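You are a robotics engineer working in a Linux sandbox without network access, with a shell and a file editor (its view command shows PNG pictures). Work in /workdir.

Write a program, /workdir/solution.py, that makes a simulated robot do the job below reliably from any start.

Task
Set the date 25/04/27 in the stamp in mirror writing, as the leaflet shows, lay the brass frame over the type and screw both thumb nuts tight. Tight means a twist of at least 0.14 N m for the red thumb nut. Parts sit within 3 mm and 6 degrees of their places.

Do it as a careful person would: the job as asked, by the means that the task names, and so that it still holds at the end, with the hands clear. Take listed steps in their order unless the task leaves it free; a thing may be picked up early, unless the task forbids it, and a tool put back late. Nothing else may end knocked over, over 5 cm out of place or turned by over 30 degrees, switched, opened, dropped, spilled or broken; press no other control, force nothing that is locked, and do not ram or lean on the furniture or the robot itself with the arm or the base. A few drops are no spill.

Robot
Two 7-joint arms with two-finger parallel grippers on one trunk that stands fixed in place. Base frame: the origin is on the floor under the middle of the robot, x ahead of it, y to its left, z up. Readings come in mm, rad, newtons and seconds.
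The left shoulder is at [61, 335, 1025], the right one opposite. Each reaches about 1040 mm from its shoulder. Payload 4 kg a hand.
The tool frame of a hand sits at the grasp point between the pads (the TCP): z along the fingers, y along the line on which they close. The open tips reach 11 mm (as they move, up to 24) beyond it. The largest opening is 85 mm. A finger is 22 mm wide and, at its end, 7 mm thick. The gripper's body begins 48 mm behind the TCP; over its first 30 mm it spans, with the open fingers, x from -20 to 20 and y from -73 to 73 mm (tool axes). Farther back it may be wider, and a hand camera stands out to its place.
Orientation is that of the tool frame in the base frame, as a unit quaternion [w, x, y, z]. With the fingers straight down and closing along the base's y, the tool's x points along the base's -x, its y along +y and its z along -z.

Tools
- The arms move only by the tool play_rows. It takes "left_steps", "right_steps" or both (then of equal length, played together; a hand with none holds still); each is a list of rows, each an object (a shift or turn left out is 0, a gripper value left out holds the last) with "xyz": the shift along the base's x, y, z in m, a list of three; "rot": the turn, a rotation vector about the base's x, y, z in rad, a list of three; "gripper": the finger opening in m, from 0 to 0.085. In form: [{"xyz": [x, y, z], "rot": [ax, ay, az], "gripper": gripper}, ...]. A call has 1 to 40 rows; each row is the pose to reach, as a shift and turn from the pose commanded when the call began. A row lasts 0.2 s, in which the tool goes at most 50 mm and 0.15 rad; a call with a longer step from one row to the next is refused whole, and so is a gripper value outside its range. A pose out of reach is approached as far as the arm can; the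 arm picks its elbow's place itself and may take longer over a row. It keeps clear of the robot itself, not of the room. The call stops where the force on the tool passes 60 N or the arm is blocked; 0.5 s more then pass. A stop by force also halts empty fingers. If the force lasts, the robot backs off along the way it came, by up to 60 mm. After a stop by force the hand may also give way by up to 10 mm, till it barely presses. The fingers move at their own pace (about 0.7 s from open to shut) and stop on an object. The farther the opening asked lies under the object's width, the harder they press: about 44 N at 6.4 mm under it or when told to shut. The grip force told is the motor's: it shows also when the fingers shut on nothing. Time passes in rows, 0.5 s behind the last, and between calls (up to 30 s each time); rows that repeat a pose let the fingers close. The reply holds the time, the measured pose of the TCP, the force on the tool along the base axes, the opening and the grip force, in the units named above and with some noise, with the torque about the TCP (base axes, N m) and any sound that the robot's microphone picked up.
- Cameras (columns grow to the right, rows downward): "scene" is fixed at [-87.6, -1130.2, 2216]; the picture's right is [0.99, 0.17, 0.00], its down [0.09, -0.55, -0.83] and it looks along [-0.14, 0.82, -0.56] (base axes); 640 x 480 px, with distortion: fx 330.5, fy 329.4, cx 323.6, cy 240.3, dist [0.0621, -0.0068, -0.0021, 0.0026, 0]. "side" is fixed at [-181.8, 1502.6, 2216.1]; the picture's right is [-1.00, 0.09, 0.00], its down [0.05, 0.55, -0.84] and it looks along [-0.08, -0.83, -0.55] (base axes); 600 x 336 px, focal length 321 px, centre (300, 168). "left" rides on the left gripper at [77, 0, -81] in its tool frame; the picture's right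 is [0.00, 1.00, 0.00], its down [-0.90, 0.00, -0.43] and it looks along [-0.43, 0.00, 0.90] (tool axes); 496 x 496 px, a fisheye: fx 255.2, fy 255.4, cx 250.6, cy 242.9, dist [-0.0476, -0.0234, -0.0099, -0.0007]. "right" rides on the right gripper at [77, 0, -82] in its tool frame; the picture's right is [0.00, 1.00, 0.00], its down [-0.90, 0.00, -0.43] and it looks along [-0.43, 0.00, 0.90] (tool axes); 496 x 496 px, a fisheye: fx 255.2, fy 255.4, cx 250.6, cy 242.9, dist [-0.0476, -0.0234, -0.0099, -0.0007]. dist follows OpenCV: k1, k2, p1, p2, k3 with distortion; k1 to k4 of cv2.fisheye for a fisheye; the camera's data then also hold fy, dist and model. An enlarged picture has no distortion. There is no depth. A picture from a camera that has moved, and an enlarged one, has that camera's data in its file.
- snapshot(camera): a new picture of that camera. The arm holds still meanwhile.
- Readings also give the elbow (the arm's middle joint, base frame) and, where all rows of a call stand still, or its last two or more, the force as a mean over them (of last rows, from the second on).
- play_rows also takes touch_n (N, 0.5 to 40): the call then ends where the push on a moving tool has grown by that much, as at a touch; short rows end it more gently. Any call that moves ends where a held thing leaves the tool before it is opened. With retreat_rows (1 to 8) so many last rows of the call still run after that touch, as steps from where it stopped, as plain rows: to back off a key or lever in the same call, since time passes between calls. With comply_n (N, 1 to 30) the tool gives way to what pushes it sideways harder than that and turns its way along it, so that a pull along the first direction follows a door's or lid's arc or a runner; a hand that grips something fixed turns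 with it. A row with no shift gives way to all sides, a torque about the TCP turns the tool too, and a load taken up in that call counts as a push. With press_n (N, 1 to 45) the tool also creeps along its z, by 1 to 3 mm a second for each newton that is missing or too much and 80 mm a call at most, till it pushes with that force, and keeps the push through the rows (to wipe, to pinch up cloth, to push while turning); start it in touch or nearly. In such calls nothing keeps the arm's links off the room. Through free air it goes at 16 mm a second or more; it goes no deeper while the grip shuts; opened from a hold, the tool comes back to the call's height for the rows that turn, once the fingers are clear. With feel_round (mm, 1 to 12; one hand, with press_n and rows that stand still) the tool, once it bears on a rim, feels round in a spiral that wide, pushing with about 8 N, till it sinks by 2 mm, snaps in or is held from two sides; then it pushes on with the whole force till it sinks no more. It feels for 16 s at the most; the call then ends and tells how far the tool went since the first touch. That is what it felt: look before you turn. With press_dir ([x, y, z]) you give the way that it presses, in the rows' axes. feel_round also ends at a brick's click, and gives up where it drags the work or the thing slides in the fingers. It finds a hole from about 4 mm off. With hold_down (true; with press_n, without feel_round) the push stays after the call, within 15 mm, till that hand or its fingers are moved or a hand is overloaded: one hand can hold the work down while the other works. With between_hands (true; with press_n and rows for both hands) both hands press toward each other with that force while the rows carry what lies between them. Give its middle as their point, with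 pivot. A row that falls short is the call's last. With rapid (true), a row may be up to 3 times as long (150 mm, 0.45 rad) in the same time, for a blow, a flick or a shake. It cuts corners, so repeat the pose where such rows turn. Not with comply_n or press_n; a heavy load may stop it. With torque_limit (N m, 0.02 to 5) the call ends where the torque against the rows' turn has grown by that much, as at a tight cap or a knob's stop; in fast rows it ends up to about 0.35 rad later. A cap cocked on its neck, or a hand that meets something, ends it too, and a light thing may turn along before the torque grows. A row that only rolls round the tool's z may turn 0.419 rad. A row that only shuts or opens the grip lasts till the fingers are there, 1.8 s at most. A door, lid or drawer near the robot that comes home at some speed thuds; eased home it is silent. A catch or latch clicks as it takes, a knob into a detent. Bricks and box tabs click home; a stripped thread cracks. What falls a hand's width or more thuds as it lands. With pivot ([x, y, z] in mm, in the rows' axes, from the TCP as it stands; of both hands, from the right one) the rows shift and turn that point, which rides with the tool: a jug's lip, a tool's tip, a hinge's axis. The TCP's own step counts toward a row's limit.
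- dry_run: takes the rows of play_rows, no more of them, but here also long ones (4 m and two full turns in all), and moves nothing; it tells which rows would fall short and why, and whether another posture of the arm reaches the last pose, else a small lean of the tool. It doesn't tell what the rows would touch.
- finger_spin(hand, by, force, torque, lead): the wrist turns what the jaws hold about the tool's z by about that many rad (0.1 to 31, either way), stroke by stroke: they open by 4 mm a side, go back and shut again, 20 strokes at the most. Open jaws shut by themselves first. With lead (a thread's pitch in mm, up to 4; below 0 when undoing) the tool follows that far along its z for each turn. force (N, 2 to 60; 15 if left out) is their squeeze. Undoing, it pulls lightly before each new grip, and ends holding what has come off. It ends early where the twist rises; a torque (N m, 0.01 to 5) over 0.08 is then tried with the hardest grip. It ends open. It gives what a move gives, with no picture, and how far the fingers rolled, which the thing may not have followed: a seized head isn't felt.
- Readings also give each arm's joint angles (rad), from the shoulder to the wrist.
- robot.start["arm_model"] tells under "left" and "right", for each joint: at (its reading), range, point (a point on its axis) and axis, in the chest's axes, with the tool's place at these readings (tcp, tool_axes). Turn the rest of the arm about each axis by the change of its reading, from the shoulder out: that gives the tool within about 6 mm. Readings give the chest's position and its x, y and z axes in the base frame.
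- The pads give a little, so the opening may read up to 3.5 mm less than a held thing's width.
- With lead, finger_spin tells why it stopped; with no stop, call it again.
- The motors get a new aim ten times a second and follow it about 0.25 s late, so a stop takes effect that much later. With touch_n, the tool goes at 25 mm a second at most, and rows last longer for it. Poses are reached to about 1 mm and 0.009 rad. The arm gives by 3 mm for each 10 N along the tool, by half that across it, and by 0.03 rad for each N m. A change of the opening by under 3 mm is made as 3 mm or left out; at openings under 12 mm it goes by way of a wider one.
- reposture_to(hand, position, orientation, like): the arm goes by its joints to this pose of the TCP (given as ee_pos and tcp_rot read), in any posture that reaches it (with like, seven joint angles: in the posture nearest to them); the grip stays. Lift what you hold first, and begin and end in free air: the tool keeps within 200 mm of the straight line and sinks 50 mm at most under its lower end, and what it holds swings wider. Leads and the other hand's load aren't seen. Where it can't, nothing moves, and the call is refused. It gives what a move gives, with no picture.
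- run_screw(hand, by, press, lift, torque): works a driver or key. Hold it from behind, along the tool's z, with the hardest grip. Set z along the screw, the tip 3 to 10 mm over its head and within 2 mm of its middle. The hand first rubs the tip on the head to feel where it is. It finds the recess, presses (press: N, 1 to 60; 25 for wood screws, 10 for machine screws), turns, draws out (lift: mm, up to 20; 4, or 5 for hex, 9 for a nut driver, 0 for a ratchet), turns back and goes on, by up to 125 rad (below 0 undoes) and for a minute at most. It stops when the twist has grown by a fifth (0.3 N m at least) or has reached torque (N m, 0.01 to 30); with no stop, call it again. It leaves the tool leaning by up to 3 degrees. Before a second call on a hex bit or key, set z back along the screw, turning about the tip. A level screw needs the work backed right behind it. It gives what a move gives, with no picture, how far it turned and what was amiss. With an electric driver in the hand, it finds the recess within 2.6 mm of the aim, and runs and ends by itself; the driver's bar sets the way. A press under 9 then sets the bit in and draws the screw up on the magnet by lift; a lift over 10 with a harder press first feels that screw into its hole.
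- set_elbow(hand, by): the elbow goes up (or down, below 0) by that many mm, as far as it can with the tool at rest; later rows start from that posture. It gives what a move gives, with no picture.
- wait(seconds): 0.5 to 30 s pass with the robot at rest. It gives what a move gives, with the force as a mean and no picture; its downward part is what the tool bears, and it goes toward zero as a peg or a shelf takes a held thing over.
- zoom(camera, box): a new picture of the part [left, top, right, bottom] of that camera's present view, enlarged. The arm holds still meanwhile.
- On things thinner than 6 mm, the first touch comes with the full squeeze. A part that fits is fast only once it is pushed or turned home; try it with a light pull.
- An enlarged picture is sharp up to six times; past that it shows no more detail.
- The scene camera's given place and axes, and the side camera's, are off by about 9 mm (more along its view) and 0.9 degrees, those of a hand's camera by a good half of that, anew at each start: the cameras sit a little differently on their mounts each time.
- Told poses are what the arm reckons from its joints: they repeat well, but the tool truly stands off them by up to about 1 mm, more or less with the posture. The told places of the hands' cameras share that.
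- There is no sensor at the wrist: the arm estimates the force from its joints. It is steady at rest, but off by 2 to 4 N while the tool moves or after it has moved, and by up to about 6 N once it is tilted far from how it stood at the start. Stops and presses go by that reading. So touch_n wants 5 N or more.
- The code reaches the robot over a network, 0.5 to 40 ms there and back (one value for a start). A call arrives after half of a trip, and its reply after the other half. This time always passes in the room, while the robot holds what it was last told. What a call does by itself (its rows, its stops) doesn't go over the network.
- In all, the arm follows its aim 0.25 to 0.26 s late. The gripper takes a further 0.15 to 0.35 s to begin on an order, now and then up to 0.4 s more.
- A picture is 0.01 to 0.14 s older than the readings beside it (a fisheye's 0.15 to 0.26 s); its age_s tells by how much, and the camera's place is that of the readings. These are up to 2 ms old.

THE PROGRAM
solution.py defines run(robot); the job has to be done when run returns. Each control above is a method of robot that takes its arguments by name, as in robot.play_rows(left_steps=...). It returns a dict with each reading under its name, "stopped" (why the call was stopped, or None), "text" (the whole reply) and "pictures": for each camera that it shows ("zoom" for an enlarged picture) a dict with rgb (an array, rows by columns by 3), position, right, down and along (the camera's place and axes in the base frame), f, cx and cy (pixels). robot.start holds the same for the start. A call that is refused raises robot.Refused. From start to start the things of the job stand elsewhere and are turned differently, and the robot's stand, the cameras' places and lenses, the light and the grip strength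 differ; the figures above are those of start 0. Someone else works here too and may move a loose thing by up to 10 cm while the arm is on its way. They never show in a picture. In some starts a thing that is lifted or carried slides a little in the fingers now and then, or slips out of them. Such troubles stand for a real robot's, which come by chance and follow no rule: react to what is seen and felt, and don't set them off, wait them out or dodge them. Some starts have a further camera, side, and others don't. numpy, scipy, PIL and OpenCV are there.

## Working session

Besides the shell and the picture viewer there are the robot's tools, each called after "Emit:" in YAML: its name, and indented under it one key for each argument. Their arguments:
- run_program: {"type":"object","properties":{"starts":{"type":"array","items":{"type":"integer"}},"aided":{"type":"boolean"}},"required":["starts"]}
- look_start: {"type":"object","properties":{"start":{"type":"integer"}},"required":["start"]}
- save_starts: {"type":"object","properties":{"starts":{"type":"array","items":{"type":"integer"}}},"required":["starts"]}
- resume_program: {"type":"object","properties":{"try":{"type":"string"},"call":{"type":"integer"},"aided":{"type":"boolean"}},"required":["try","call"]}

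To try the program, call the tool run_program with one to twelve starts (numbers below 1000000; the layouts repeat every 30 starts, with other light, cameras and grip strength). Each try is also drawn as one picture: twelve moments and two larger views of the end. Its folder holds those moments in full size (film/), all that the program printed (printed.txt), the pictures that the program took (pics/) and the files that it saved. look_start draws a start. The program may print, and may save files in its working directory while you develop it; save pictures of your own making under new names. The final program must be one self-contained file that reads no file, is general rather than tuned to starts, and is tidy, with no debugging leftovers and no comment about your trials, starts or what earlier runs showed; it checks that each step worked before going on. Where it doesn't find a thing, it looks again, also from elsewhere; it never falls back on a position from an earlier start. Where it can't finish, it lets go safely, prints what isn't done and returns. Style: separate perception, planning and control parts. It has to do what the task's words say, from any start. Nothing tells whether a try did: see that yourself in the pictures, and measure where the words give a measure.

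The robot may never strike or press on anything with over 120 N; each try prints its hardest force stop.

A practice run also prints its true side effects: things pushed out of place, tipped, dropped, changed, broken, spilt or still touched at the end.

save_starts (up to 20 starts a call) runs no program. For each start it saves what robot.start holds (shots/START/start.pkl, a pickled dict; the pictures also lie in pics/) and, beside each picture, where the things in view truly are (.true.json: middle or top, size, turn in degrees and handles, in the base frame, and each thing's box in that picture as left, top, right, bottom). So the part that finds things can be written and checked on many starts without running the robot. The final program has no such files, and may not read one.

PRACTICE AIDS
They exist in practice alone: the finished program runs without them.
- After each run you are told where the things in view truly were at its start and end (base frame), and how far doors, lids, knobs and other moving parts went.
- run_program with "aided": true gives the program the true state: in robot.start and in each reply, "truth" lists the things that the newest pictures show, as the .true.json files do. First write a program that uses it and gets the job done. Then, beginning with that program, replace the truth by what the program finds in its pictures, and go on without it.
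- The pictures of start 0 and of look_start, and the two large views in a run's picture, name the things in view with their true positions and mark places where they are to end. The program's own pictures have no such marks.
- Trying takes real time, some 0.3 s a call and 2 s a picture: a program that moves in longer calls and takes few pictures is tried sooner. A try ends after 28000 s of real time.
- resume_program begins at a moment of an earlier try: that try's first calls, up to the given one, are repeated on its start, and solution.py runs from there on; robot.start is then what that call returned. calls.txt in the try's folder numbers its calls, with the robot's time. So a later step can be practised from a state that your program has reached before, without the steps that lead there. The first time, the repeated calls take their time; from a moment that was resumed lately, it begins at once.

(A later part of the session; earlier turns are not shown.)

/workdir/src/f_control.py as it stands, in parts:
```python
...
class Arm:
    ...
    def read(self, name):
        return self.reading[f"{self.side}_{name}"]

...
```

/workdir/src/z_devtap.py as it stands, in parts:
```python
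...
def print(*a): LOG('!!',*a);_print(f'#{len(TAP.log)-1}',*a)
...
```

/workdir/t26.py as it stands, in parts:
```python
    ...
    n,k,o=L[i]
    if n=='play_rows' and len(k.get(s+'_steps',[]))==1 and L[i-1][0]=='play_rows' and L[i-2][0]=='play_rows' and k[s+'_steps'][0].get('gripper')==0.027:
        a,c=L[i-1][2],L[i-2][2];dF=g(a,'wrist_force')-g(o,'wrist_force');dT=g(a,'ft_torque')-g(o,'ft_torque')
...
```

```bash
cd /workdir && cat src/e_plan.py
```

```text
# ======================================================================================
# Planning
# ======================================================================================

WRIST_TO_TCP = 309.5
ARM_REACH = 728.0         # shoulder to wrist, a little short of the stretched arm
HAND_BOXES = [((-21, -73, -85), (21, 73, -42)), ((-45, -45, -220), (45, 45, -56)),      # body and wrist
              ((35, -25, -130), (105, 25, -62))]                                        # camera
TRAVEL_HEIGHT = 110.0     # of the TCP over the table; whatever is carried then clears everything
GRIP_LIFT = 30.0          # this much of the way to and from a grip is straight up and down
ROWS_PER_CALL, TURN_PER_ROW = 40, 0.14
NUT_OPENING, STROKE_OPENING = 33.0, 27.0
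LONG_SWING = 1.24         # the widest turn of the fingers round a nut that stays clear of the types


def shoulder_of(start, side):
    point = start["arm_model"][side]["point"]
    return np.array([point[0][0], point[0][1], point[1][2]]) + start["chest position"]


def told_camera(picture):
    axes = np.array([picture["right"], picture["down"], picture["along"]], float).T
    return make_pose(picture["position"], Rotation.from_matrix(axes).as_matrix())


def zoom_box(lens, camera, points):
    pixels = project(lens, camera, points)
    middle = (pixels.min(axis=0) + pixels.max(axis=0)) / 2
    half = np.maximum(np.ptp(pixels, axis=0) / 2, 30)
    size = np.array(lens["rgb"].shape[1::-1])
    return [int(value) for value in np.r_[np.clip(middle - half, 0, size - 20), np.clip(middle + half, 20, size)]]


def tool_pose(position, yaw, lean=(0.0, 0.0, 0.0)):
    """Fingers down, the camera looking along `yaw`, then turned by the rotation vector `lean`."""
    return make_pose(position, turn(lean) @ turn(UP * yaw) @ FINGERS_DOWN)


def yaw_and_lean(tool):
    axis = np.cross(-UP, tool[:3, 2])
    lean = axis * np.arctan2(np.linalg.norm(axis), -tool[2, 2]) / max(np.linalg.norm(axis), 1e-9)
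    return yaw_of(turn(-lean) @ tool[:3, :3] @ FINGERS_DOWN), lean


def bearing(shoulder, position):
    return np.arctan2(position[1] - shoulder[1], position[0] - shoulder[0])


def winding_for(shoulder, position, yaw):
    """About how far the last joint is from the middle of its range with the tool at this yaw."""
    return wrap(yaw - bearing(shoulder, position) - np.pi)


def plan_leg(shoulder, here, there, winding, pace):
    """Poses along a straight line; the tool turns the way round that the last joint allows."""
    (yaw, lean), (end_yaw, end_lean) = yaw_and_lean(here), yaw_and_lean(there)
    start, end = here[:3, 3], there[:3, 3]
    winding += wrap(winding_for(shoulder, start, yaw) - winding)
    swing = wrap(bearing(shoulder, end) - bearing(shoulder, start))
    spin = wrap(end_yaw - yaw)
    if abs(winding + spin - swing) > max(np.pi, abs(winding) + 0.2):
        spin -= 2 * np.pi * np.sign(winding + spin - swing)
    count = int(np.ceil(max(np.linalg.norm(end - start) / pace,
                            (abs(spin) + np.linalg.norm(end_lean - lean)) / TURN_PER_ROW, 1)))
    poses = [tool_pose(start + (end - start) * share, yaw + spin * share, lean + (end_lean - lean) * share)
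             for share in np.arange(1, count + 1) / count]
    return poses, winding + spin - swing


def split_path(start, poses):
    """Cuts a path into calls whose rows are few enough and turn less than half a turn."""
    parts = [[]]
    for pose in poses:
        if len(parts[-1]) == ROWS_PER_CALL or np.linalg.norm(difference(start, pose)[3:]) > 2.9:
            start = parts[-1][-1]
            parts.append([])
        parts[-1].append(pose)
    return parts


def overreach(shoulder, tool):
    """By how much the wrist would lie beyond the arm's reach with the tool at this pose."""
    return np.linalg.norm(tool[:3, 3] - WRIST_TO_TCP * tool[:3, 2] - shoulder) - ARM_REACH


def within_reach(shoulder, tool, spare=12.0):
    """The pose, drawn toward the shoulder as far as the arm needs."""
    back = -2.0 * heading(bearing(shoulder, tool[:3, 3]))
    for _ in range(200):
        if overreach(shoulder, tool) <= -spare:
            break
        tool = shifted(tool, back)
    return tool


def box_distance(pose, half, points):
    """How far points lie outside a rectangle on the table; below 0 inside it."""
    beyond = np.abs(transform(np.linalg.inv(pose), points)[..., :2]) - half
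    return np.linalg.norm(beyond.clip(0), axis=-1) + beyond.max(axis=-1).clip(None, 0)


def parking_path(shoulder, tool, mat):
    """Draws the idle hand in, then swings it outward until it is well clear of the mat."""
    start, yaw, path = bearing(shoulder, tool[:3, 3]), yaw_and_lean(tool)[0], []
    for swing in np.sign(shoulder[1]) * np.arange(0.0, 1.7, 0.2):
        position = shoulder + 300 * heading(start + swing) + 50 * UP
        path.append(tool_pose(position, yaw + swing))
        if box_distance(mat, MAT_HALF, position) > 370:
            break
    return path


def survey_poses(shoulder, mat, count):
    """Three places to look from; each further survey takes others."""
    aside, back = [(0, -60), (50, 0), (-50, -110)][count % 3]
    return [within_reach(shoulder, tool_pose(transform(mat, [x + aside, back, 210]), yaw_of(mat)))
            for x in (-150, 40, 230)]


def way_up(shoulder, tool, height):
    """Straight up to this height; at the edge of the arm's reach the last part draws in."""
    if tool[2, 3] > height - 3:
        return []
    top = within_reach(shoulder, at_height(tool, height), 3.0)
    return [top] if distance(top, tool) < 1 else [at_height(tool, min(height, tool[2, 3] + GRIP_LIFT)), top]


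def travel_path(shoulder, here, there, height):
    """Up to the travel height, across, and down again."""
    if distance(here, there) < 6 and np.linalg.norm(difference(here, there)[3:]) < 0.15:
        return [there]
    return [*way_up(shoulder, here, height), *way_up(shoulder, there, height)[::-1], there]


def finger_pose(tips, yaw, width, lean=(0.0, 0.0, 0.0)):
    """The tool's pose that brings the finger tips to this point when they are `width` apart."""
    return tool_pose(tips, yaw, lean) @ make_pose(-tip_length(width) * UP)


def reachable_grip(shoulder, tips, yaw, width, rise=0.0):
    """A grip from above that leans outward no more than the reach needs; `rise` keeps a leaning finger up."""
    outward = -heading(bearing(shoulder, tips) + np.pi / 2)
    for lean in np.arange(0.0, 0.5, 0.02):
        grip = finger_pose(tips + rise * lean * UP, yaw, width, lean * outward)
        if overreach(shoulder, shifted(grip, GRIP_LIFT * UP)) < -3:
            return grip
    raise Trouble("a part is out of reach")


def centred(held):
    """A part's pose in the hand once the flat pads have squared it up between them."""
    pitch = np.arctan2(held[0, 2], -held[2, 2])
    return make_pose(held[:3, 3] * [1, 0, 1], turn([0, -pitch, 0]) @ FINGERS_DOWN)


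def hand_gap(tool, opening, points):
    """The least distance between these points and the gripper with its camera."""
    local = transform(np.linalg.inv(tool), points)
    return min(np.maximum(np.array(low) - local, local - high).max(axis=1).min()
               for low, high in finger_boxes(opening) + HAND_BOXES)


def grid_points(pose, half, step):
    axes = [np.linspace(-extent, extent, int(2 * extent / step) + 2) for extent in half]
    return transform(pose, np.stack(np.meshgrid(*axes, [0.0]), axis=-1).reshape(-1, 3))


def angles(start, end):
    return np.linspace(start, end, int(abs(end - start) / TURN_PER_ROW) + 2)


def stroke_pose(stud, yaw, angle, press=0.0):
    """Finger tips round a nut, set off away from the types so that they can swing. `stud` has x outward."""
    tips = stud[:3, 3] + 4.0 * heading(yaw_of(stud) + angle) + (NUT_SEAT - 6.5 - press) * UP
    return finger_pose(tips, yaw + angle, 2 * NUT_RADIUS)


class Bench:
    """Where the things on the table are, and where that leaves room."""

    def __init__(self, mat, shoulder):
        self.mat, self.shoulder = mat, shoulder
        self.holder = self.rack = self.frame = self.rest = None
        self.nuts = []          # the loose ones
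        self.types = []         # (character, pose) of the loose ones
        self.strays = []

    @property
    def table(self):
        return self.mat[2, 3]

    def stud(self, end):
        """The foot of the stud at this end of the holder, with x pointing outward."""
        return self.holder @ level_pose([end * STUD_X, 0, 0], 0.0 if end > 0 else np.pi)

    def blocks(self, without=()):
        """Each thing as blocks: (pose of the top face, half sizes)."""
        things = [(self.holder, HOLDER_HEIGHT, HOLDER_HALF), (self.holder, HOLDER_HEIGHT + THREAD_START, (100, 11)),
                  (self.rack, RACK_FLOOR + 4, RACK_HALF), (self.rack, RACK_FLOOR + TYPE_HEIGHT, (102, 37)),
                  (self.frame, REST_HEIGHT + FRAME_THICKNESS, FRAME_HALF), (self.rest, REST_HEIGHT, REST_HALF),
                  *((nut, NUT_HEIGHT, (NUT_RADIUS, NUT_RADIUS)) for nut in self.nuts)]
        return [(at_height(pose, self.table + height), half) for pose, height, half in things
                if pose is not None and not any(pose is other for other in without)]

    def obstacles(self, without=()):
        """Points on top of the things, and on the sloping stands of the leaflets behind the mat."""
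        x, z = np.meshgrid(np.arange(-300.0, 560.0, 12.0), np.arange(0.0, 270.0, 12.0))
        stands = np.stack([x, MAT_HALF[1] - 10 + z * np.where(x < 110, 0.5, 0.2), z], axis=-1).reshape(-1, 3)
        return np.vstack([transform(self.mat, stands),
                          *(grid_points(pose, half, 5.0) for pose, half in self.blocks(without))])

    def room(self, points, without=()):
        """How far each point is from the nearest thing or edge of the working area."""
        area = self.mat @ make_pose([BESIDE_MAT / 4, -10, 0]), (MAT_HALF[0] + BESIDE_MAT / 4, MAT_HALF[1] - 5)
        return np.min([-box_distance(*area, points),
                       *(box_distance(pose, half, points) for pose, half in self.blocks(without))], axis=0)

    def spare(self, places, yaw):
        """For a holder at each of these places: the margin by which an upright hand reaches both studs.

        Nearness to the leaflets counts like a lack of reach.
        """
        ends = np.array([places + side * (STUD_X + 4) * heading(yaw) for side in (-1, 1)])
        wrists = ends * [1, 1, 0] + (self.table + 100 + WRIST_TO_TCP) * UP
        return np.minimum(ARM_REACH - np.linalg.norm(wrists - self.shoulder, axis=-1),
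                          MAT_HALF[1] - 30 - transform(np.linalg.inv(self.mat), ends)[..., 1]).min(axis=0)

    def holder_workable(self):
        return self.spare(self.holder[:3, 3], yaw_of(self.holder)) > 0

    def holder_spot(self):
        """The best workable place near the holder, and the nuts that lie in the way of it."""
        grid, options = grid_points(at_height(self.mat, self.holder[2, 3]), MAT_HALF, 4.0), []
        for spin in np.arange(-1.5, 1.55, 0.1):
            yaw = yaw_of(self.holder) + spin
            places = grid[self.spare(grid, yaw) > 2]
            places = places[self.room(places, [self.holder, *self.nuts]) > HOLDER_HALF[1] + 5]
            if abs(wrap(yaw - yaw_of(self.mat))) > 1.35 or not len(places):
                continue
            rim = places[:, None] + grid_points(level_pose([0, 0, 0], yaw), HOLDER_HALF, 15.0)
            room = self.room(rim, [self.holder, *self.nuts]).min(axis=1)
            if self.frame is not None:      # the fingers need room to take the frame by its middle
                room = np.minimum(room, box_distance(self.frame, (20, 36), rim).min(axis=1))
            in_way = [box_distance(level_pose(nut[:3, 3], yaw), HOLDER_HALF, places) < NUT_RADIUS + 12
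                      for nut in self.nuts]
            cost = (np.linalg.norm(places - self.holder[:3, 3], axis=1) + 120 * abs(spin) + 90 * sum(in_way)
                    + 20 * (10 - self.spare(places, yaw)).clip(0) + 20 * (16 - room).clip(0))
            best = np.where(room > 6, cost, np.inf).argmin()
            if room[best] > 6:
                options.append((cost[best], level_pose(places[best], yaw),
                                [nut for nut, hit in zip(self.nuts, in_way) if hit[best]]))
        if not options:
            raise Trouble("there is no free place for the holder within reach")
        return min(options, key=lambda option: option[0])[1:]

    def lift_between(self, start, end):
        """How high the holder must be carried from one pose to the other."""
        way = difference(start, end)
        swept = np.vstack([grid_points(start @ nudge(share * way), HOLDER_HALF, 11.0)
                           for share in np.linspace(0, 1, 12)])
        return 12 + max([0.0] + [pose[2, 3] - self.table for pose, half in self.blocks([self.holder])
                                 if box_distance(pose, half, swept).min() < 6])

    def nut_grip(self, nut, upright=False):
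        """The grip on a nut that leaves most room round the hand. Leaning keeps the pads upright."""
        obstacles, options = self.obstacles([nut]), []
        for lean in (0.0,) if upright else (0.0, 0.1, -0.1, 0.2, -0.2, 0.3, -0.3, 0.4, -0.4, 0.5, -0.5):
            for yaw in yaw_of(self.mat) + np.arange(0, 2 * np.pi, np.pi / 12):
                tips = nut[:3, 3] + (9 * abs(lean) - 10.5) * UP
                grip = finger_pose(tips, yaw, 2 * NUT_RADIUS, lean * heading(yaw + np.pi / 2))
                winding = abs(winding_for(self.shoulder, tips, yaw))
                if winding < 2.4 and overreach(self.shoulder, shifted(grip, GRIP_LIFT * UP)) < -4:
                    gap = min(hand_gap(shifted(grip, lift * UP), NUT_OPENING, obstacles) for lift in (0, 60))
                    options.append((min(gap, 7) - 3 * abs(lean) - 0.3 * winding, gap, grip))
        _, gap, grip = max(options, key=lambda option: option[0], default=(0, -1, None))
        return grip if gap > 0 else None

    def free_shift(self, thing, grip, opening, radius, keep_free=()):
        """The shortest shift that sets a gripped thing down within easy reach, with room round it and the hand."""
        spots = grid_points(self.mat, MAT_HALF, 10.0)
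        room = np.min([self.room(spots, [thing]), *(box_distance(*area, spots) for area in keep_free)], axis=0)
        beyond = np.linalg.norm((spots - self.shoulder)[:, :2], axis=1) - ARM_REACH + 25
        shifts = (spots - thing[:3, 3]) * [1, 1, 0]
        cost = np.linalg.norm(shifts, axis=1) + 30 * ((radius + 25 - room).clip(0) + beyond.clip(0))
        obstacles = self.obstacles([thing])
        return max(shifts[np.argsort(cost)[:60]],
                   key=lambda shift: min(5.0, hand_gap(shifted(grip, shift), opening, obstacles)))

    def stroke_yaw(self, end):
        """The tool's yaw for a nut: along the row, with the camera on the side that has room."""
        obstacles, stud = self.obstacles([self.holder]), self.stud(end)

        def merit(yaw):
            gap = min(hand_gap(stroke_pose(stud, yaw, angle), STROKE_OPENING, obstacles)
                      for angle in (-LONG_SWING / 2, LONG_SWING / 2))
            return min(gap, 15) - 30 * max(0.0, abs(winding_for(self.shoulder, stud[:3, 3], yaw)) - 2.0)

        return max((yaw_of(stud) + np.pi, yaw_of(stud)), key=merit)
```

```bash
cd /workdir && cat src/z_devtap.py; grep -n '' runs/016_start80/log.txt | awk -F: '$1>0' | sed -n '/> tighten/,$p' | sed -e 's/ j=\[[^]]*\]//' -e "s/play_rows //" | cut -c1-200 | sed -n 195,300p
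```

```text
class Tap:
    """development only: logs every call and pickles the replies"""
    def __init__(s, robot):
        s.r=robot; s.start=robot.start; s.Refused=robot.Refused; s.log=[('start',{},robot.start)]
    def __getattr__(s, name):
        f=getattr(s.r,name)
        def call(**k):
            o=f(**k); s.log.append((name,k,o))
            side='left' if 'left_steps' in k else 'right' if 'right_steps' in k else k.get('hand',getattr(s,'side','left'))
            s.side=side
            if name not in('zoom','snapshot','dry_run'):
                extra=[l for l in o['text'].split('\n') if not l.startswith(('time_s','left_','right_','chest','left joints allow','right joints allow'))]
                LOG(f"  #{len(s.log)-1} t={o['time_s']} {name} {({a:(len(b) if 'steps' in a else b) for a,b in k.items()})} p={o[side+'_ee_pos']} F={o[side+'_wrist_force']} T={o[side+'_ft_torque']} w={o[side+'_gripper_width']} g={o[side+'_gripper_force']} j={np.round(o[side+'_joint angles'],2).tolist()} {' '.join(extra)}")
            else: LOG(f"  #{len(s.log)-1} {name} {k if name!='dry_run' else o['text']}")
            return o
        return call
def show(p): return np.r_[p[:3,3],np.degrees(Rotation.from_matrix(p[:3,:3]).as_euler('xyz'))].round(2)
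LINES=[];FITS=[]
def LOG(*a): LINES.append(' '.join(map(str,a)))
_print=print
def print(*a): LOG('!!',*a);_print(f'#{len(TAP.log)-1}',*a)
def _wrap(cls,name):
    f=getattr(cls,name)
    def g(self,*a,**k):
        LOG('>',name,[x for x in a if isinstance(x,(int,float,str))])
        o=f(self,*a,**k)
        if isinstance(o,(int,float,tuple,np.floating,np.bool_)): LOG('<',name,o)
        return o
    g.__name__=name;setattr(cls,name,g)
for _n in [n for n in vars(Job) if callable(getattr(Job,n)) and n not in('__init__','go','go_look','holds','tool_for','stamp','attempt','type_grip','frame_grip','track_load','track_stamp','grasp','release')]: _wrap(Job,_n)
import copy
STATES=[]
def _keep(name):
    f=getattr(Job,name)
    def g(self,*a,**k):
        if self.arm is not None:
            A={k:v for k,v in self.arm.__dict__.items() if k not in('robot','reading','lens')}
            J={k:(v.name if isinstance(v,Kind) else v) for k,v in self.__dict__.items() if k not in('robot','arm','bench')}
            STATES.append(copy.deepcopy((len(TAP.log)-1,name,[x for x in a if isinstance(x,(int,str))],A,self.bench.__dict__,J)))
        return f(self,*a,**k)
    g.__name__=name;setattr(Job,name,g)
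for _n in('look_round','set_type','lay_frame','put_nut_on','run_nut_down','tighten','bring_holder_near'): _keep(_n)
_wrap(Arm,'lower');_wrap(Arm,'calibrate')
_measure=measure
def measure(view,outline,guess,ranges,freedom,solids=()):
    f=_measure(view,outline,guess,ranges,freedom,solids)
    n=next((k for k in('FACE','FRAME','NUT','STUD','BUSH','TIP') if globals()[k] is outline),'TYPE' if any(outline is t.outline for t in TYPES.values()) else 'STAMP')
    FITS.append((len(TAP.log)-1,n,view.camera,view.tool,view.opening,outline.__dict__,guess,f.pose,ranges,freedom,solids))
    LOG(f'    fit{len(FITS)-1}',n,show(f.pose),'d',show(np.linalg.inv(guess)@f.pose),f'q={f.quality:.2f} n={f.count}')
    return f
_track_held=track_held
def track_held(view,outline,guess,freedom):
    n0=len(FITS);f=_track_held(view,outline,guess,freedom)
    if len(FITS)==n0:
        n='FRAME' if outline is FRAME else 'NUT' if outline is NUT else 'TYPE'
        FITS.append((len(TAP.log)-1,n,view.camera,view.tool,view.opening,outline.__dict__,guess,f.pose,None,freedom,()))
        LOG(f'    fit{len(FITS)-1}',n,show(f.pose),'d',show(np.linalg.inv(guess)@f.pose),f'q={f.quality:.2f} n={f.count} SLID')
    return f
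_read_face=read_face
def read_face(top,pixel,yaws):
    r=_read_face(top,pixel,yaws)
    if len(yaws)==1: LOG('    face',r[1],round(r[0],2),show(np.linalg.inv(top.pose)@r[2])[:2])
    return r
_run=run
def run(robot):
    import pickle,traceback
    global TAP
    np.set_printoptions(suppress=True,linewidth=200,precision=2)
    TAP=Tap(robot)
    try: globals().get('RESUME',_run)(TAP)
    except Exception: print(traceback.format_exc()[-900:])
    finally:
        pickle.dump(TAP.log,open('log.pkl','wb'));pickle.dump(STATES,open('states.pkl','wb'));pickle.dump(FITS,open('fits.pkl','wb'));open('log.txt','w').write('\n'.join(LINES))
883:    fit180 STAMP [ 655.95 -361.14  752.95   -0.      0.   -155.72] d [-0.57 -0.98 -0.02  0.   -0.   -0.2 ] q=0.38 n=26
884:    fit181 STAMP [ 654.34 -357.16  752.91   -0.      0.   -158.42] d [-0.6  -0.65 -0.05 -0.   -0.    0.1 ] q=0.50 n=24
885:    fit182 STAMP [ 652.97 -353.02  752.97   -0.      0.   -161.2 ] d [-0.7  -0.39  0.01  0.    0.    0.32] q=0.58 n=24
886:    fit183 STAMP [ 651.04 -348.35  752.97   -0.      0.   -164.5 ] d [-0.19 -0.78  0.    0.    0.    0.02] q=0.48 n=23
887:    fit184 STAMP [ 649.08 -343.21  752.96   -0.      0.   -167.64] d [ 0.53 -1.57  0.    0.    0.   -0.12] q=0.42 n=19
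888:    fit185 STAMP [ 649.54 -341.77  752.96   -0.      0.   -170.73] d [-0.2   1.78 -0.   -0.   -0.   -0.21] q=0.47 n=19
889:    fit186 STAMP [ 647.85 -335.68  752.98   -0.      0.   -172.41] d [ 0.58  0.18  0.01 -0.    0.    1.11] q=0.21 n=19
890:    fit187 STAMP [ 649.5  -330.73  752.95   -0.      0.   -175.49] d [-1.49  0.03 -0.02 -0.   -0.    1.03] q=0.40 n=20
891:    fit188 STAMP [ 647.72 -324.96  752.95   -0.      0.   -179.04] d [ 0.11 -1.18 -0.01  0.   -0.    0.48] q=0.35 n=20
892:    fit189 STAMP [ 649.11 -322.59  752.96   -0.      0.    176.73] d [-1.23  1.06 -0.   -0.   -0.   -0.75] q=0.33 n=18
893:    fit190 STAMP [ 648.03 -318.34  752.98   -0.      0.    174.32] d [ 0.08  1.52  0.02 -0.    0.   -0.16] q=0.39 n=18
894:    fit191 STAMP [ 648.73 -312.42  752.97   -0.      0.    170.75] d [ 0.05  0.23  0.   -0.    0.   -0.72] q=0.43 n=21
895:    fit192 STAMP [ 666.19 -377.6   752.77    0.      0.   -143.7 ] d [ 0.04  0.01 -0.08  0.   -0.    0.  ] q=1.00 n=22
896:    fit193 NUT [ 738.06 -325.56  773.26    0.      0.   -143.7 ] d [ 0.27  0.6  -2.01 -0.    0.    0.  ] q=0.84 n=70
897:    fit194 BUSH [ 738.07 -325.57  773.26    0.      0.   -143.7 ] d [ 0.    0.01 -0.    0.    0.    0.  ] q=1.00 n=42
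898:    fit195 TIP [ 738.07 -325.57  771.67    0.      0.   -143.7 ] d [0.  0.  1.9 0.  0.  0. ] q=1.00 n=13
899:  #396 t=774.8 {'right_steps': 5, 'touch_n': 14.0} p=[741.6, -322.7, 790.0] F=[-0.1, 2.2, 1.1] T=[-0.47, 0.12, 0.07] w=27.3 g=0.1 
900:< look_at_nut -0.45181451152614116
901:> stroke [-1, np.float64(0.39269908169872414), np.float64(0.13089969389957473), 9.0]
902:  #397 t=777.1 {'right_steps': 6} p=[740.4, -321.7, 790.5] F=[-0.2, -0.2, 1.1] T=[-0.06, 0.1, 0.02] w=20.5 g=40.5 
903:  #398 t=778.5 {'right_steps': 4} p=[741.5, -322.3, 790.0] F=[-4.4, 0.6, 10.8] T=[-0.25, 0.04, 0.08] w=19.6 g=41.6 
904:  #399 t=780.0 {'right_steps': 1} p=[741.5, -322.3, 789.9] F=[-1.4, 0.4, -0.4] T=[-0.23, -0.09, -0.01] w=27.5 g=0.0 
905:< stroke 0.09
906:> stroke [-1, np.float64(0.13089969389957473), np.float64(-0.13089969389957468), 9.0]
907:  #400 t=781.9 {'right_steps': 4} p=[740.9, -323.0, 789.7] F=[-1.9, 1.2, 0.7] T=[-0.17, -0.21, -0.04] w=19.6 g=41.1 
908:  #401 t=783.3 {'right_steps': 4} p=[741.6, -323.7, 789.7] F=[-6.7, 1.4, 10.9] T=[-0.39, 0.2, 0.25] w=19.1 g=40.8 
909:  #402 t=784.8 {'right_steps': 1} p=[741.6, -323.7, 789.7] F=[-1.8, 2.0, -0.4] T=[-0.34, 0.06, 0.07] w=27.5 g=0.1 
910:< stroke 0.18
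911:> look_at_nut [-1, 0.7853981633974483]
912:  #403 t=786.0 {'right_steps': 3} p=[740.8, -323.4, 808.5] F=[-1.2, 1.4, -0.2] T=[-0.28, -0.08, 0.11] w=27.5 g=0.1 
913:  #404 zoom {'camera': 'right', 'box': [201, 192, 301, 316]}
914:    fit196 STAMP [ 665.62 -377.11  752.83    0.      0.   -143.91] d [ 0.17 -0.74  0.06  0.    0.   -0.21] q=1.00 n=24
915:    fit197 STAMP [ 664.23 -375.5   752.78    0.      0.   -146.14] d [ 0.36  1.82  0.01 -0.    0.    0.56] q=0.83 n=24
916:    fit198 STAMP [ 660.58 -371.63  752.78    0.      0.   -149.54] d [ 1.34  1.32  0.01 -0.    0.    0.16] q=0.57 n=23
917:    fit199 STAMP [ 658.06 -366.74  752.79   -0.      0.   -152.78] d [ 1.15  0.54  0.02 -0.    0.   -0.08] q=0.40 n=25
918:    fit200 STAMP [ 655.67 -360.2   752.76   -0.      0.   -155.96] d [ 0.48 -1.68 -0.01 -0.   -0.   -0.25] q=0.52 n=25
919:    fit201 STAMP [ 654.19 -357.11  752.76   -0.      0.   -158.56] d [ 0.7  -0.41 -0.01  0.   -0.    0.14] q=0.54 n=24
920:    fit202 STAMP [ 652.84 -353.46  752.81   -0.      0.   -161.  ] d [0.74 0.39 0.04 0.   0.   0.71] q=0.50 n=24
921:    fit203 STAMP [ 651.64 -347.3   752.76   -0.      0.   -165.01] d [ 0.12 -1.17 -0.01 -0.   -0.   -0.3 ] q=0.48 n=25
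922:    fit204 STAMP [ 649.66 -343.29  752.71   -0.      0.   -166.89] d [ 1.15 -0.84 -0.06 -0.   -0.    0.81] q=0.40 n=25
923:    fit205 STAMP [ 648.08 -340.28  752.78   -0.      0.   -170.36] d [ 2.14  0.64  0.   -0.    0.    0.35] q=0.47 n=17
924:    fit206 STAMP [ 650.86 -336.26  752.81   -0.      0.   -173.58] d [-1.23  1.73  0.04  0.    0.    0.12] q=0.33 n=18
925:    fit207 STAMP [ 648.25 -328.78  752.76   -0.      0.   -176.8 ] d [ 0.74 -1.3  -0.01  0.   -0.   -0.1 ] q=0.33 n=21
926:    fit208 STAMP [ 649.26 -326.04  752.77   -0.      0.    179.48] d [-0.34  0.67 -0.   -0.   -0.   -0.82] q=0.39 n=18
927:    fit209 STAMP [ 647.71 -319.11  752.78   -0.      0.    177.5 ] d [ 1.39 -1.55  0.01  0.    0.    0.21] q=0.32 n=22
928:    fit210 STAMP [ 647.56 -315.41  752.79   -0.      0.    175.37] d [ 1.86 -0.48  0.01  0.    0.    1.07] q=0.23 n=22
929:    fit211 STAMP [ 648.23 -311.56  752.8    -0.      0.    171.08] d [ 1.68  0.37  0.03  0.    0.   -0.22] q=0.38 n=21
930:    fit212 STAMP [ 665.65 -377.1   752.89    0.      0.   -143.9 ] d [-0.03  0.01  0.06  0.    0.    0.01] q=1.00 n=24
931:    fit213 NUT [ 737.99 -325.74  773.26    0.      0.   -143.9 ] d [ 0.29  1.13 -2.13  0.    0.    0.  ] q=0.81 n=70
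932:    fit214 BUSH [ 737.99 -325.75  773.26    0.      0.   -143.9 ] d [ 0.01  0.01 -0.   -0.    0.    0.  ] q=1.00 n=42
933:    fit215 TIP [ 737.99 -325.75  771.73    0.      0.   -143.9 ] d [0.   0.   1.97 0.   0.   0.  ] q=1.00 n=13
934:  #405 t=787.9 {'right_steps': 5, 'touch_n': 14.0} p=[741.2, -322.5, 790.0] F=[-2.1, 0.7, 1.2] T=[-0.15, -0.07, 0.18] w=27.5 g=0.1 
935:< look_at_nut -0.51845159535576
936:> screw_to [1, 0.095]
937:> look_at_nut [1]
938:  #406 t=790.7 {'right_steps': 11} p=[590.7, -431.8, 808.1] F=[-1.3, 1.4, 0.8] T=[-0.29, -0.09, -0.04] w=27.5 g=0.1 
939:  #407 zoom {'camera': 'right', 'box': [202, 180, 304, 308]}
940:    fit216 STAMP [ 666.   -377.91  753.14    0.      0.   -144.2 ] d [ 0.19  0.86  0.25 -0.   -0.   -0.3 ] q=0.98 n=42
941:    fit217 STAMP [ 665.94 -377.76  753.2     0.      0.   -144.08] d [ 0.16  0.71  0.31 -0.   -0.   -0.18] q=0.98 n=42
942:    fit218 NUT [ 593.47 -429.51  773.41    0.      0.   -144.08] d [ 0.04 -0.61 -2.28  0.    0.    0.  ] q=0.81 n=70
943:    fit219 BUSH [ 593.46 -429.51  773.41    0.      0.   -144.08] d [ 0.01 -0.    0.    0.   -0.    0.  ] q=0.95 n=42
944:    fit220 TIP [ 593.46 -429.51  771.2     0.      0.   -144.08] d [ 0.   -0.    1.28 -0.    0.    0.  ] q=1.00 n=13
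945:  #408 t=792.4 {'right_steps': 5, 'touch_n': 14.0} p=[590.9, -432.7, 790.3] F=[-0.4, 0.8, 1.5] T=[-0.12, 0.1, 0.13] w=27.5 g=0.1 
946:< look_at_nut 0.1662659164781637
947:> stroke [1, np.float64(0.39269908169872414), np.float64(0.13089969389957473), 9.0]
948:  #409 t=794.8 {'right_steps': 6} p=[591.9, -433.4, 790.4] F=[-0.4, 0.3, 0.0] T=[-0.21, -0.04, -0.07] w=20.5 g=40.6 
949:  #410 t=796.1 {'right_steps': 4} p=[591.3, -432.7, 790.3] F=[-6.0, 0.2, 15.2] T=[0.09, -0.2, 0.05] w=20.5 g=40.6 
950:  #411 t=798.1 {'right_steps': 1} p=[591.2, -432.6, 790.3] F=[-1.6, 0.1, 0.4] T=[0.07, -0.28, 0.03] w=27.3 g=0.0 
951:< stroke 0.020000000000000004
952:> stroke [1, np.float64(0.13089969389957473), np.float64(-0.13089969389957468), 9.0]
953:  #412 t=799.9 {'right_steps': 4} p=[591.4, -432.8, 790.6] F=[-1.5, 0.7, -1.2] T=[0.01, -0.16, 0.01] w=20.5 g=40.8 
954:  #413 t=801.4 {'right_steps': 4} p=[591.2, -431.9, 789.7] F=[-5.3, 2.8, 13.8] T=[-0.18, -0.17, 0.02] w=19.6 g=40.6 
955:  #414 t=802.9 {'right_steps': 1} p=[591.2, -431.8, 789.7] F=[-1.2, 1.7, 1.3] T=[-0.22, -0.11, 0.0] w=27.5 g=0.1 
956:< stroke 0.02
957:> stroke [1, np.float64(-0.13089969389957468), np.float64(-0.39269908169872414), 9.0]
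958:  #415 t=804.7 {'right_steps': 4} p=[590.3, -432.7, 790.7] F=[-0.4, 1.6, 0.2] T=[-0.24, 0.18, -0.03] w=19.6 g=41.6 
959:  #416 t=806.0 {'right_steps': 4} p=[590.0, -431.5, 790.7] F=[-6.2, 0.0, 15.7] T=[0.14, -0.1, 0.02] w=19.6 g=41.5 
960:  #417 t=807.9 {'right_steps': 1} p=[590.0, -431.5, 790.7] F=[-1.5, -0.3, 0.8] T=[0.07, -0.15, -0.03] w=27.5 g=0.1 
961:< stroke 0.05
962:> look_at_nut [1, 0.7853981633974483]
963:  #418 t=810.4 {'right_steps': 10} p=[590.8, -431.7, 808.5] F=[-1.4, 0.9, -0.4] T=[-0.36, -0.14, 0.13] w=27.5 g=0.0 
964:  #419 zoom {'camera': 'right', 'box': [202, 181, 304, 309]}
965:    fit221 STAMP [ 666.19 -377.49  753.3     0.      0.   -144.35] d [-0.37 -0.07  0.1  -0.   -0.   -0.27] q=0.82 n=38
966:    fit222 STAMP [ 668.17 -379.46  753.23    0.      0.   -146.36] d [-0.83 -2.02  0.03  0.   -0.    0.72] q=0.66 n=38
967:    fit223 STAMP [ 670.95 -382.72  753.14    0.      0.   -149.33] d [-1.38 -2.51 -0.06 -0.    0.    0.75] q=0.40 n=35
968:    fit224 STAMP [ 672.19 -391.33  753.23   -0.      0.   -153.35] d [ 1.66  1.01  0.04 -0.   -0.   -0.27] q=0.32 n=37
969:    fit225 STAMP [ 673.71 -396.34  753.2    -0.      0.   -156.58] d [ 2.38  1.63  0.   -0.   -0.   -0.5 ] q=0.27 n=37
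970:    fit226 STAMP [ 677.26 -398.5   753.15   -0.      0.   -159.11] d [-0.14  0.37 -0.05 -0.    0.   -0.03] q=0.27 n=37
971:    fit227 STAMP [ 679.51 -403.96  753.19   -0.      0.   -162.06] d [-0.5   1.6  -0.   -0.    0.    0.02] q=0.22 n=36
972:    fit228 STAMP [ 679.74 -406.18  753.2    -0.      0.   -165.06] d [-0.11 -0.88  0.01  0.   -0.    0.02] q=0.30 n=37
973:    fit229 STAMP [ 678.87 -413.15  753.18   -0.      0.   -168.39] d [ 2.35  1.09 -0.01 -0.    0.   -0.31] q=0.22 n=36
974:    fit230 STAMP [ 681.22 -417.04  753.22   -0.      0.   -171.15] d [ 0.7   0.76  0.03  0.   -0.   -0.07] q=0.18 n=34
975:    fit231 STAMP [ 681.36 -420.6   753.21   -0.      0.   -173.72] d [ 1.   -0.3   0.01 -0.   -0.    0.36] q=0.12 n=33
976:    fit232 STAMP [ 681.79 -425.52  753.2    -0.      0.   -177.74] d [ 0.96  0.03  0.   -0.    0.   -0.66] q=0.23 n=31
977:    fit233 STAMP [ 682.5  -429.61  753.18   -0.      0.    179.92] d [ 0.36 -0.49 -0.02 -0.    0.    0.  ] q=0.29 n=31
978:    fit234 STAMP [ 684.67 -433.14  753.17   -0.      0.    176.72] d [-1.85 -1.72 -0.02  0.    0.   -0.2 ] q=0.30 n=30
979:    fit235 STAMP [ 682.84 -438.3   753.21   -0.      0.    174.07] d [-0.36 -1.15  0.01  0.   -0.    0.15] q=0.31 n=32
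980:    fit236 STAMP [ 682.11 -443.91  753.18   -0.      0.    170.86] d [-0.34 -0.17 -0.01 -0.    0.   -0.06] q=0.29 n=31
981:    fit237 STAMP [ 666.29 -377.47  753.44    0.      0.   -144.38] d [-0.09  0.05  0.14 -0.   -0.   -0.03] q=0.84 n=38
982:    fit238 STAMP [ 666.61 -377.96  753.25    0.      0.   -144.68] d [-0.07  0.63 -0.05 -0.    0.   -0.34] q=0.76 n=38
983:    fit239 STAMP [ 667.67 -379.01  753.24    0.      0.   -145.58] d [-0.26  1.46 -0.01  0.    0.   -0.9 ] q=0.79 n=38
984:    fit240 NUT [ 594.29 -430.46  773.18    0.      0.   -144.38] d [ 0.39  1.14 -2.76 -0.    0.    0.  ] q=0.81 n=70
985:    fit241 BUSH [ 594.28 -430.49  773.18    0.      0.   -144.38] d [ 0.02  0.01 -0.    0.    0.    0.  ] q=0.95 n=42
986:    fit242 TIP [ 594.28 -430.49  771.07    0.      0.   -144.38] d [ 0.   -0.    1.39 -0.    0.    0.  ] q=1.00 n=13
987:  #420 t=812.5 {'right_steps': 5, 'touch_n': 14.0} p=[590.1, -431.6, 790.6] F=[-1.5, 0.3, 0.6] T=[-0.08, -0.14, 0.19] w=27.5 g=0.1 
988:< look_at_nut 0.0645045539167306
```

View /workdir/runs/016_start80/film.png

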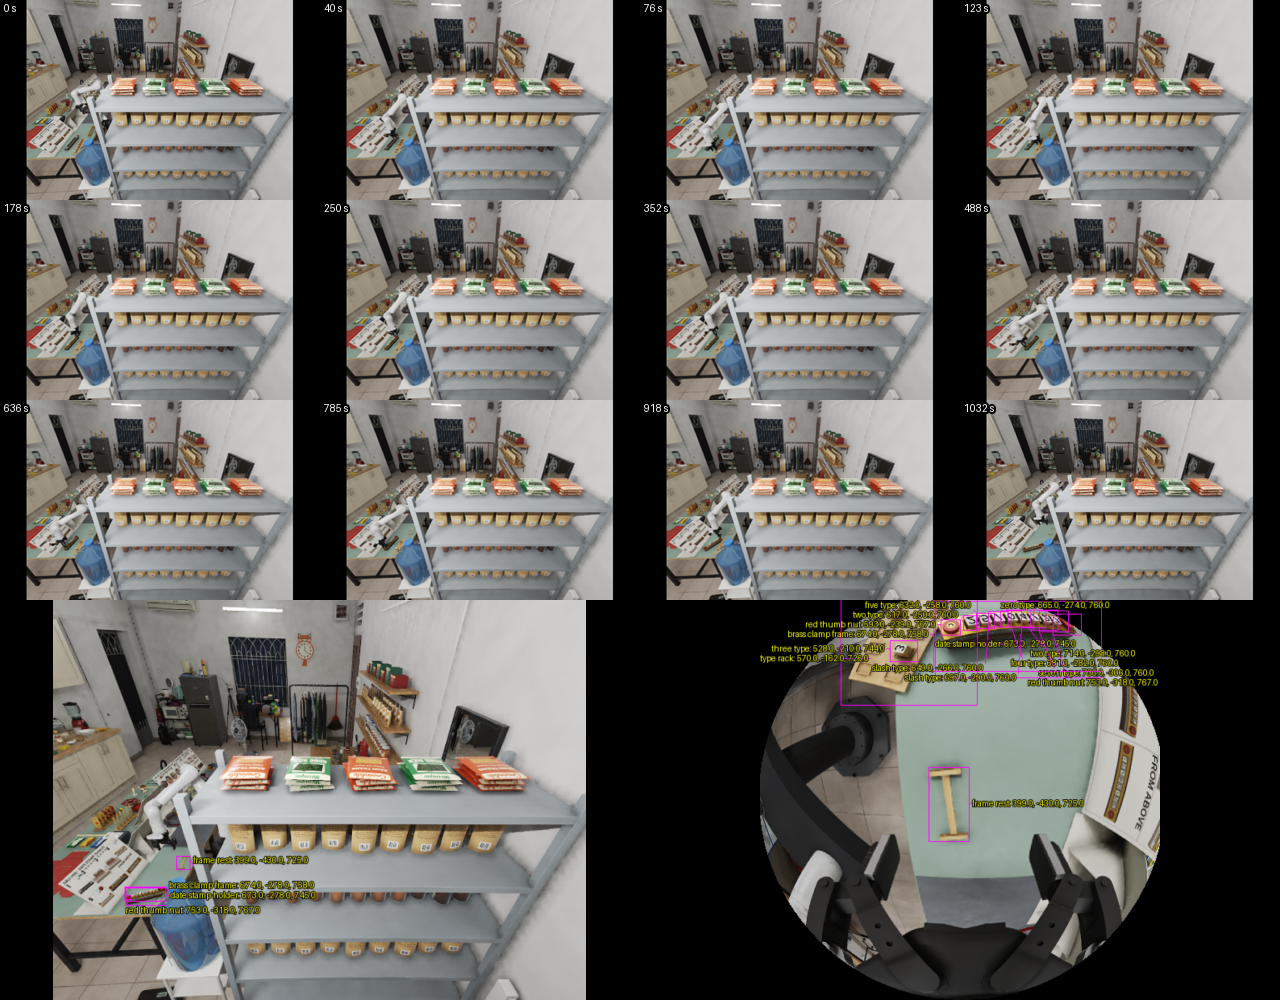

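```bash
cd /workdir && python3 - <<'E'
import re
L=open('runs/016_start80/log.txt').read().split('\n')
i=next(k for k,l in enumerate(L) if l.startswith('> tighten'))
last=None
for l in L[i:]:
    if 'STAMP' in l: last=l;continue
    if l.startswith('> screw_to') or l.startswith('!!') or l.startswith('> look_round'): print(l)
    if l.startswith('< stroke'): print('     ',l[:14])
    if l.startswith('< look_at_nut'): print('   ',l[:20],last[4:80],last[-14:])
E
```

```text
> screw_to [-1, 0.095]
    < look_at_nut 0.1837 fit92 STAMP [ 663.86 -378.41  753.34    0.      0.   -143.8 ] d [-0.02 -0.28 5] q=0.95 n=22
      < stroke 0.019
      < stroke 0.010
      < stroke -0.00
    < look_at_nut 0.0274 fit112 STAMP [ 664.28 -378.57  753.37    0.      0.   -143.83] d [-0.01 -0.   ] q=1.00 n=23
      < stroke -0.01
      < stroke -0.01
      < stroke 0.019
    < look_at_nut -0.067 fit132 STAMP [ 664.48 -378.36  753.37    0.      0.   -143.77] d [ 0.   -0.  1] q=1.00 n=23
      < stroke 0.009
      < stroke 0.019
      < stroke 0.02
    < look_at_nut -0.215 fit152 STAMP [ 665.06 -378.31  753.18    0.      0.   -143.67] d [ 0.04  0.0  ] q=1.00 n=23
      < stroke 0.02
      < stroke 0.020
      < stroke 0.049
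    < look_at_nut -0.355 fit172 STAMP [ 665.28 -378.31  752.96    0.      0.   -143.52] d [ 0.06  0.0 1] q=1.00 n=23
      < stroke 0.04
      < stroke 0.07
      < stroke 0.09
    < look_at_nut -0.451 fit192 STAMP [ 666.19 -377.6   752.77    0.      0.   -143.7 ] d [ 0.04  0.0  ] q=1.00 n=22
      < stroke 0.09
      < stroke 0.18
    < look_at_nut -0.518 fit212 STAMP [ 665.65 -377.1   752.89    0.      0.   -143.9 ] d [-0.03  0.0 1] q=1.00 n=24
> screw_to [1, 0.095]
    < look_at_nut 0.1662 fit217 STAMP [ 665.94 -377.76  753.2     0.      0.   -144.08] d [ 0.16  0.7 8] q=0.98 n=42
      < stroke 0.020
      < stroke 0.02
      < stroke 0.05
    < look_at_nut 0.0645 fit239 STAMP [ 667.67 -379.01  753.24    0.      0.   -145.58] d [-0.26  1.4  ] q=0.79 n=38
      < stroke -0.02
      < stroke 0.07
      < stroke 0.08
    < look_at_nut -0.068 fit259 STAMP [ 665.93 -376.94  754.24    0.      0.   -144.15] d [-0.26 -0.0 4] q=0.90 n=41
      < stroke 0.06
      < stroke 0.1
    < look_at_nut -0.143 fit279 STAMP [ 665.96 -376.31  754.63    0.      0.   -144.24] d [-0.12  0.  1] q=0.88 n=40
> screw_to [-1, 0.185]
    < look_at_nut -0.497 fit284 STAMP [ 666.29 -376.56  754.63    0.      0.   -144.38] d [-0.12  0.4 4] q=1.00 n=24
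      < stroke 0.25
    < look_at_nut -0.493 fit304 STAMP [ 658.56 -357.43  754.51   -0.      0.   -157.32] d [-0.44  0.0 1] q=0.96 n=26
> screw_to [1, 0.185]
    < look_at_nut -0.081 fit311 STAMP [ 659.15 -359.83  754.88   -0.      0.   -158.27] d [ 0.24  0.9 9] q=0.81 n=42
      < stroke 0.120
      < stroke 0.16
      < stroke 0.2
    < look_at_nut -0.186 fit333 STAMP [ 659.47 -360.21  754.92   -0.      0.   -158.81] d [ 0.23  0.0 5] q=0.68 n=41
> screw_to [-1, 0.185]
    < look_at_nut -0.444 fit338 STAMP [ 659.32 -357.97  755.14   -0.      0.   -157.23] d [-0.21  0.2 1] q=1.00 n=22
      < stroke 0.13
      < stroke 0.01
      < stroke 0.32
    < look_at_nut 1.8898 fit360 STAMP [ 658.73 -335.96  754.72   -0.      0.   -169.89] d [ 0.07  0.0 3] q=1.00 n=28
> screw_to [1, 0.185]
    < look_at_nut -0.240 fit365 STAMP [ 657.12 -337.55  755.04   -0.      0.   -169.88] d [ 1.87  1.2 1] q=0.86 n=43
      < stroke 0.210
    < look_at_nut -0.219 fit385 STAMP [ 657.52 -337.77  755.38   -0.      0.   -169.63] d [-0.11 -0.0 3] q=0.92 n=38
!! Looking again: the stamp does not look as it should.
> look_round []
> screw_to [-1, 0.095]
    < look_at_nut -0.408 fit394 STAMP [ 655.65 -337.34  753.28   -0.      0.   -169.77] d [ 0.38 -0.2 3] q=0.87 n=23
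      < stroke 0.33
    < look_at_nut -0.433 fit414 STAMP [ 657.41 -315.59  753.37   -0.      0.    177.56] d [-0.06  0.0 7] q=0.96 n=25
> screw_to [1, 0.095]
    < look_at_nut -0.203 fit421 STAMP [ 657.28 -319.45  753.35   -0.      0.    176.9 ] d [-0.08 -0.1 2] q=0.75 n=40
      < stroke 0.27
    < look_at_nut -0.247 fit443 STAMP [ 658.26 -317.14  754.08   -0.     -0.    178.15] d [-0.09 -0.0 1] q=0.84 n=38
> screw_to [-1, 0.185]
    < look_at_nut -0.419 fit448 STAMP [ 657.53 -316.6   753.93   -0.     -0.    178.19] d [ 0.67 -0.5 4] q=0.90 n=30
      < stroke 0.279
    < look_at_nut -0.399 fit468 STAMP [ 662.82 -296.57  753.93    0.     -0.    166.02] d [-0.01 -0.0 2] q=1.00 n=26
> screw_to [1, 0.185]
    < look_at_nut -0.261 fit473 STAMP [ 662.9  -297.49  754.01    0.     -0.    165.89] d [-0.31  0.8 3] q=0.95 n=38
      < stroke 0.29
    < look_at_nut -0.272 fit493 STAMP [ 663.13 -297.69  754.24    0.     -0.    165.88] d [-0.06  0.0 1] q=0.90 n=40
> screw_to [-1, 0.185]
    < look_at_nut -0.442 fit498 STAMP [ 662.85 -296.47  754.25    0.     -0.    165.79] d [ 0.57 -1.1 9] q=0.97 n=30
      < stroke 0.18
      < stroke 0.13
      < stroke 0.28
    < look_at_nut 1.8201 fit520 STAMP [ 675.85 -279.06  754.17    0.     -0.    153.65] d [-0.05  0.1 9] q=1.00 n=28
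> screw_to [1, 0.185]
    < look_at_nut -0.287 fit525 STAMP [ 673.7  -278.64  754.41    0.     -0.    153.56] d [ 2.11  0.5 9] q=0.95 n=42
      < stroke 0.150
      < stroke 0.32
    < look_at_nut -0.324 fit545 STAMP [ 673.71 -278.94  754.26    0.     -0.    153.52] d [ 0.05  0.0 4] q=0.93 n=40
```

```bash
cd /workdir && sed -n '/#466 /,/#481 /p' runs/016_start80/log.txt | grep -v '    fit' | sed -e 's/ j=\[[^]]*\]//' -e "s/play_rows //" | cut -c1-200; cat src/b_fit.py | sed -n '/^def track(/,$p'
```

```text
  #466 t=885.9 {'right_steps': 11} p=[744.6, -322.0, 810.3] F=[-1.1, 1.3, 1.3] T=[-0.24, 0.07, 0.04] w=27.5 g=0.1 
  #467 zoom {'camera': 'right', 'box': [202, 194, 302, 317]}
  #468 t=887.6 {'right_steps': 5, 'touch_n': 14.0} p=[744.8, -321.7, 792.3] F=[-1.0, -0.3, 1.7] T=[-0.03, -0.05, 0.2] w=27.5 g=0.1 
< look_at_nut -0.4445359693708504
> stroke [-1, np.float64(0.39269908169872414), np.float64(0.13089969389957473), 9.0]
  #469 t=890.0 {'right_steps': 6} p=[745.0, -320.4, 792.9] F=[-1.2, 0.4, 0.5] T=[-0.18, -0.05, -0.12] w=20.9 g=40.5 
  #470 t=891.3 {'right_steps': 4} p=[746.8, -321.4, 792.1] F=[-4.1, 0.5, 9.3] T=[-0.31, -0.15, 0.22] w=20.9 g=40.3 
  #471 t=892.8 {'right_steps': 1} p=[746.7, -321.4, 792.1] F=[-3.0, 0.8, -0.3] T=[-0.25, -0.29, 0.09] w=27.5 g=0.1 
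< stroke 0.13
> stroke [-1, np.float64(0.13089969389957473), np.float64(-0.13089969389957468), 9.0]
  #472 t=894.6 {'right_steps': 4} p=[745.0, -321.6, 792.6] F=[-0.2, 0.6, 0.4] T=[-0.34, 0.03, -0.04] w=20.9 g=41.1 
  #473 t=895.9 {'right_steps': 4} p=[747.0, -322.3, 792.1] F=[-3.8, 0.6, 10.1] T=[-0.36, 0.0, 0.0] w=19.6 g=40.4 
  #474 t=897.8 {'right_steps': 1} p=[747.0, -322.4, 792.1] F=[-2.4, 1.1, -0.2] T=[-0.41, -0.1, -0.01] w=27.3 g=0.0 
< stroke 0.01
> stroke [-1, np.float64(-0.13089969389957468), np.float64(-0.39269908169872414), 9.0]
  #475 t=899.9 {'right_steps': 4} p=[744.8, -322.6, 792.7] F=[-1.2, 1.1, 0.3] T=[-0.34, -0.19, -0.07] w=19.1 g=41.4 
  #476 t=901.2 {'right_steps': 4} p=[748.0, -322.1, 792.8] F=[-1.0, 1.5, 10.3] T=[-0.14, -0.08, 0.08] w=19.6 g=40.5 
  #477 t=902.8 {'right_steps': 1} p=[748.0, -322.1, 792.7] F=[-1.0, 0.3, 0.1] T=[-0.25, -0.14, -0.24] w=27.5 g=0.0 
< stroke 0.32
> look_at_nut [-1, 0.7853981633974483]
  #478 t=905.3 {'right_steps': 10} p=[744.9, -322.4, 810.2] F=[-2.6, 1.9, -1.4] T=[-0.38, -0.3, 0.06] w=27.5 g=0.1 
  #479 zoom {'camera': 'right', 'box': [202, 194, 302, 318]}
  #480 t=907.3 {'right_steps': 5, 'touch_n': 14.0} p=[750.3, -319.2, 792.2] F=[-0.4, 1.6, 0.7] T=[-0.37, -0.1, 0.14] w=27.5 g=0.1 
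< look_at_nut 1.889833694522281
> screw_to [1, 0.185]
> look_at_nut [1]
  #481 t=910.1 {'right_steps': 11} p=[566.8, -352.1, 810.5] F=[-0.6, 1.9, 0.2] T=[-0.39, -0.09, 0.16] w=27.5 g=0.1 
def track(view, outline, guess, near, far, solids=()):
    """Measures a part that should be where it was. `near` and `far` are (ranges, freedom)."""
    fit = measure(view, outline, guess, *near, solids)
    if fit.quality < 0.85:
        wider = measure(view, outline, guess, *far, solids)
        wider = measure(view, outline, wider.pose, np.divide(far[0], 4), far[1], solids)
        if wider.good and wider.quality > fit.quality + 0.1:
            return wider
    return fit


def track_held(view, outline, guess, freedom):
    """Measures a part between the fingers, where it may have slid down."""
    slid = sweep_pose([view], outline, guess @ make_pose(-4.0 * UP), [0, 0, 6, 0, 0, 0])
    if abs(difference(guess, slid)[2]) < 0.9:
        return measure(view, outline, guess, [0.7, 0, 0, 0, 0, 0], freedom)
    return fit_pose([view], outline, slid, [0.15, freedom[1], 3.0, *freedom[3:]])


def follow_turn(view, outline, pose, pivot, limit):
    """The pose of a part that may have turned about `pivot`, by any angle up to `limit`."""
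    guesses = [pose @ pivot @ level_pose([0, 0, 0], angle) @ np.linalg.inv(pivot)
               for angle in np.linspace(0, limit, int(abs(limit) / 0.05) + 1)]
    fits = [measure(view, outline, guess, [2, 2, 0, 0, 0, 0], [2, 2, 0.3, 0, 0, 0.03]) for guess in guesses]
    return max(fits, key=lambda fit: fit.quality * fit.count).pose if limit else pose


def nut_gap(view, seat):
    """How far a nut stands over its seat, or None. Near the seat, the stud's tip in its bore tells exactly."""
    nut = measure(view, NUT, shifted(seat, 3 * UP), [1, 1, 4, 0, 0, 0], [0.5, 0.5, 4, 0, 0, 0])
    if not nut.good:
        return None
    gap = nut.pose[2, 3] - seat[2, 3]
    bush = measure(view, BUSH, nut.pose, [1, 1, 0, 0, 0, 0], [2, 2, 0, 0, 0, 0])
    tip = measure(view, TIP, shifted(bush.pose, -3.5 * UP), [0, 0, 2.5, 0, 0, 0], [0, 0, 3, 0, 0, 0])
    exact = (bush.pose - tip.pose)[2, 3] + STUD_HEIGHT - NUT_SEAT
    return exact if gap < 3.5 and tip.good and abs(exact - gap) < 1.6 else gap - 1.0


def fit_fingers(views):
    """Where the told camera sees the open fingers; this shows how it really sits on its mount."""
    outline, tool = finger_outline(views[0].opening), views[0].tool
    for view in views:
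        view.solids = []
    pose = sweep_pose(views, outline, tool, [18, 18, 18, 0, 0, 0])
    pose = sweep_pose(views, outline, pose, [3, 3, 3, 0, 0, 0])
    return fit_pose(views, outline, pose, [10, 10, 10, 0.012, 0.012, 0.012], prior=tool,
                    widths=(0.8, 0.6, 0.4, 0.3, 0.2, 0.15, 0.15))
```

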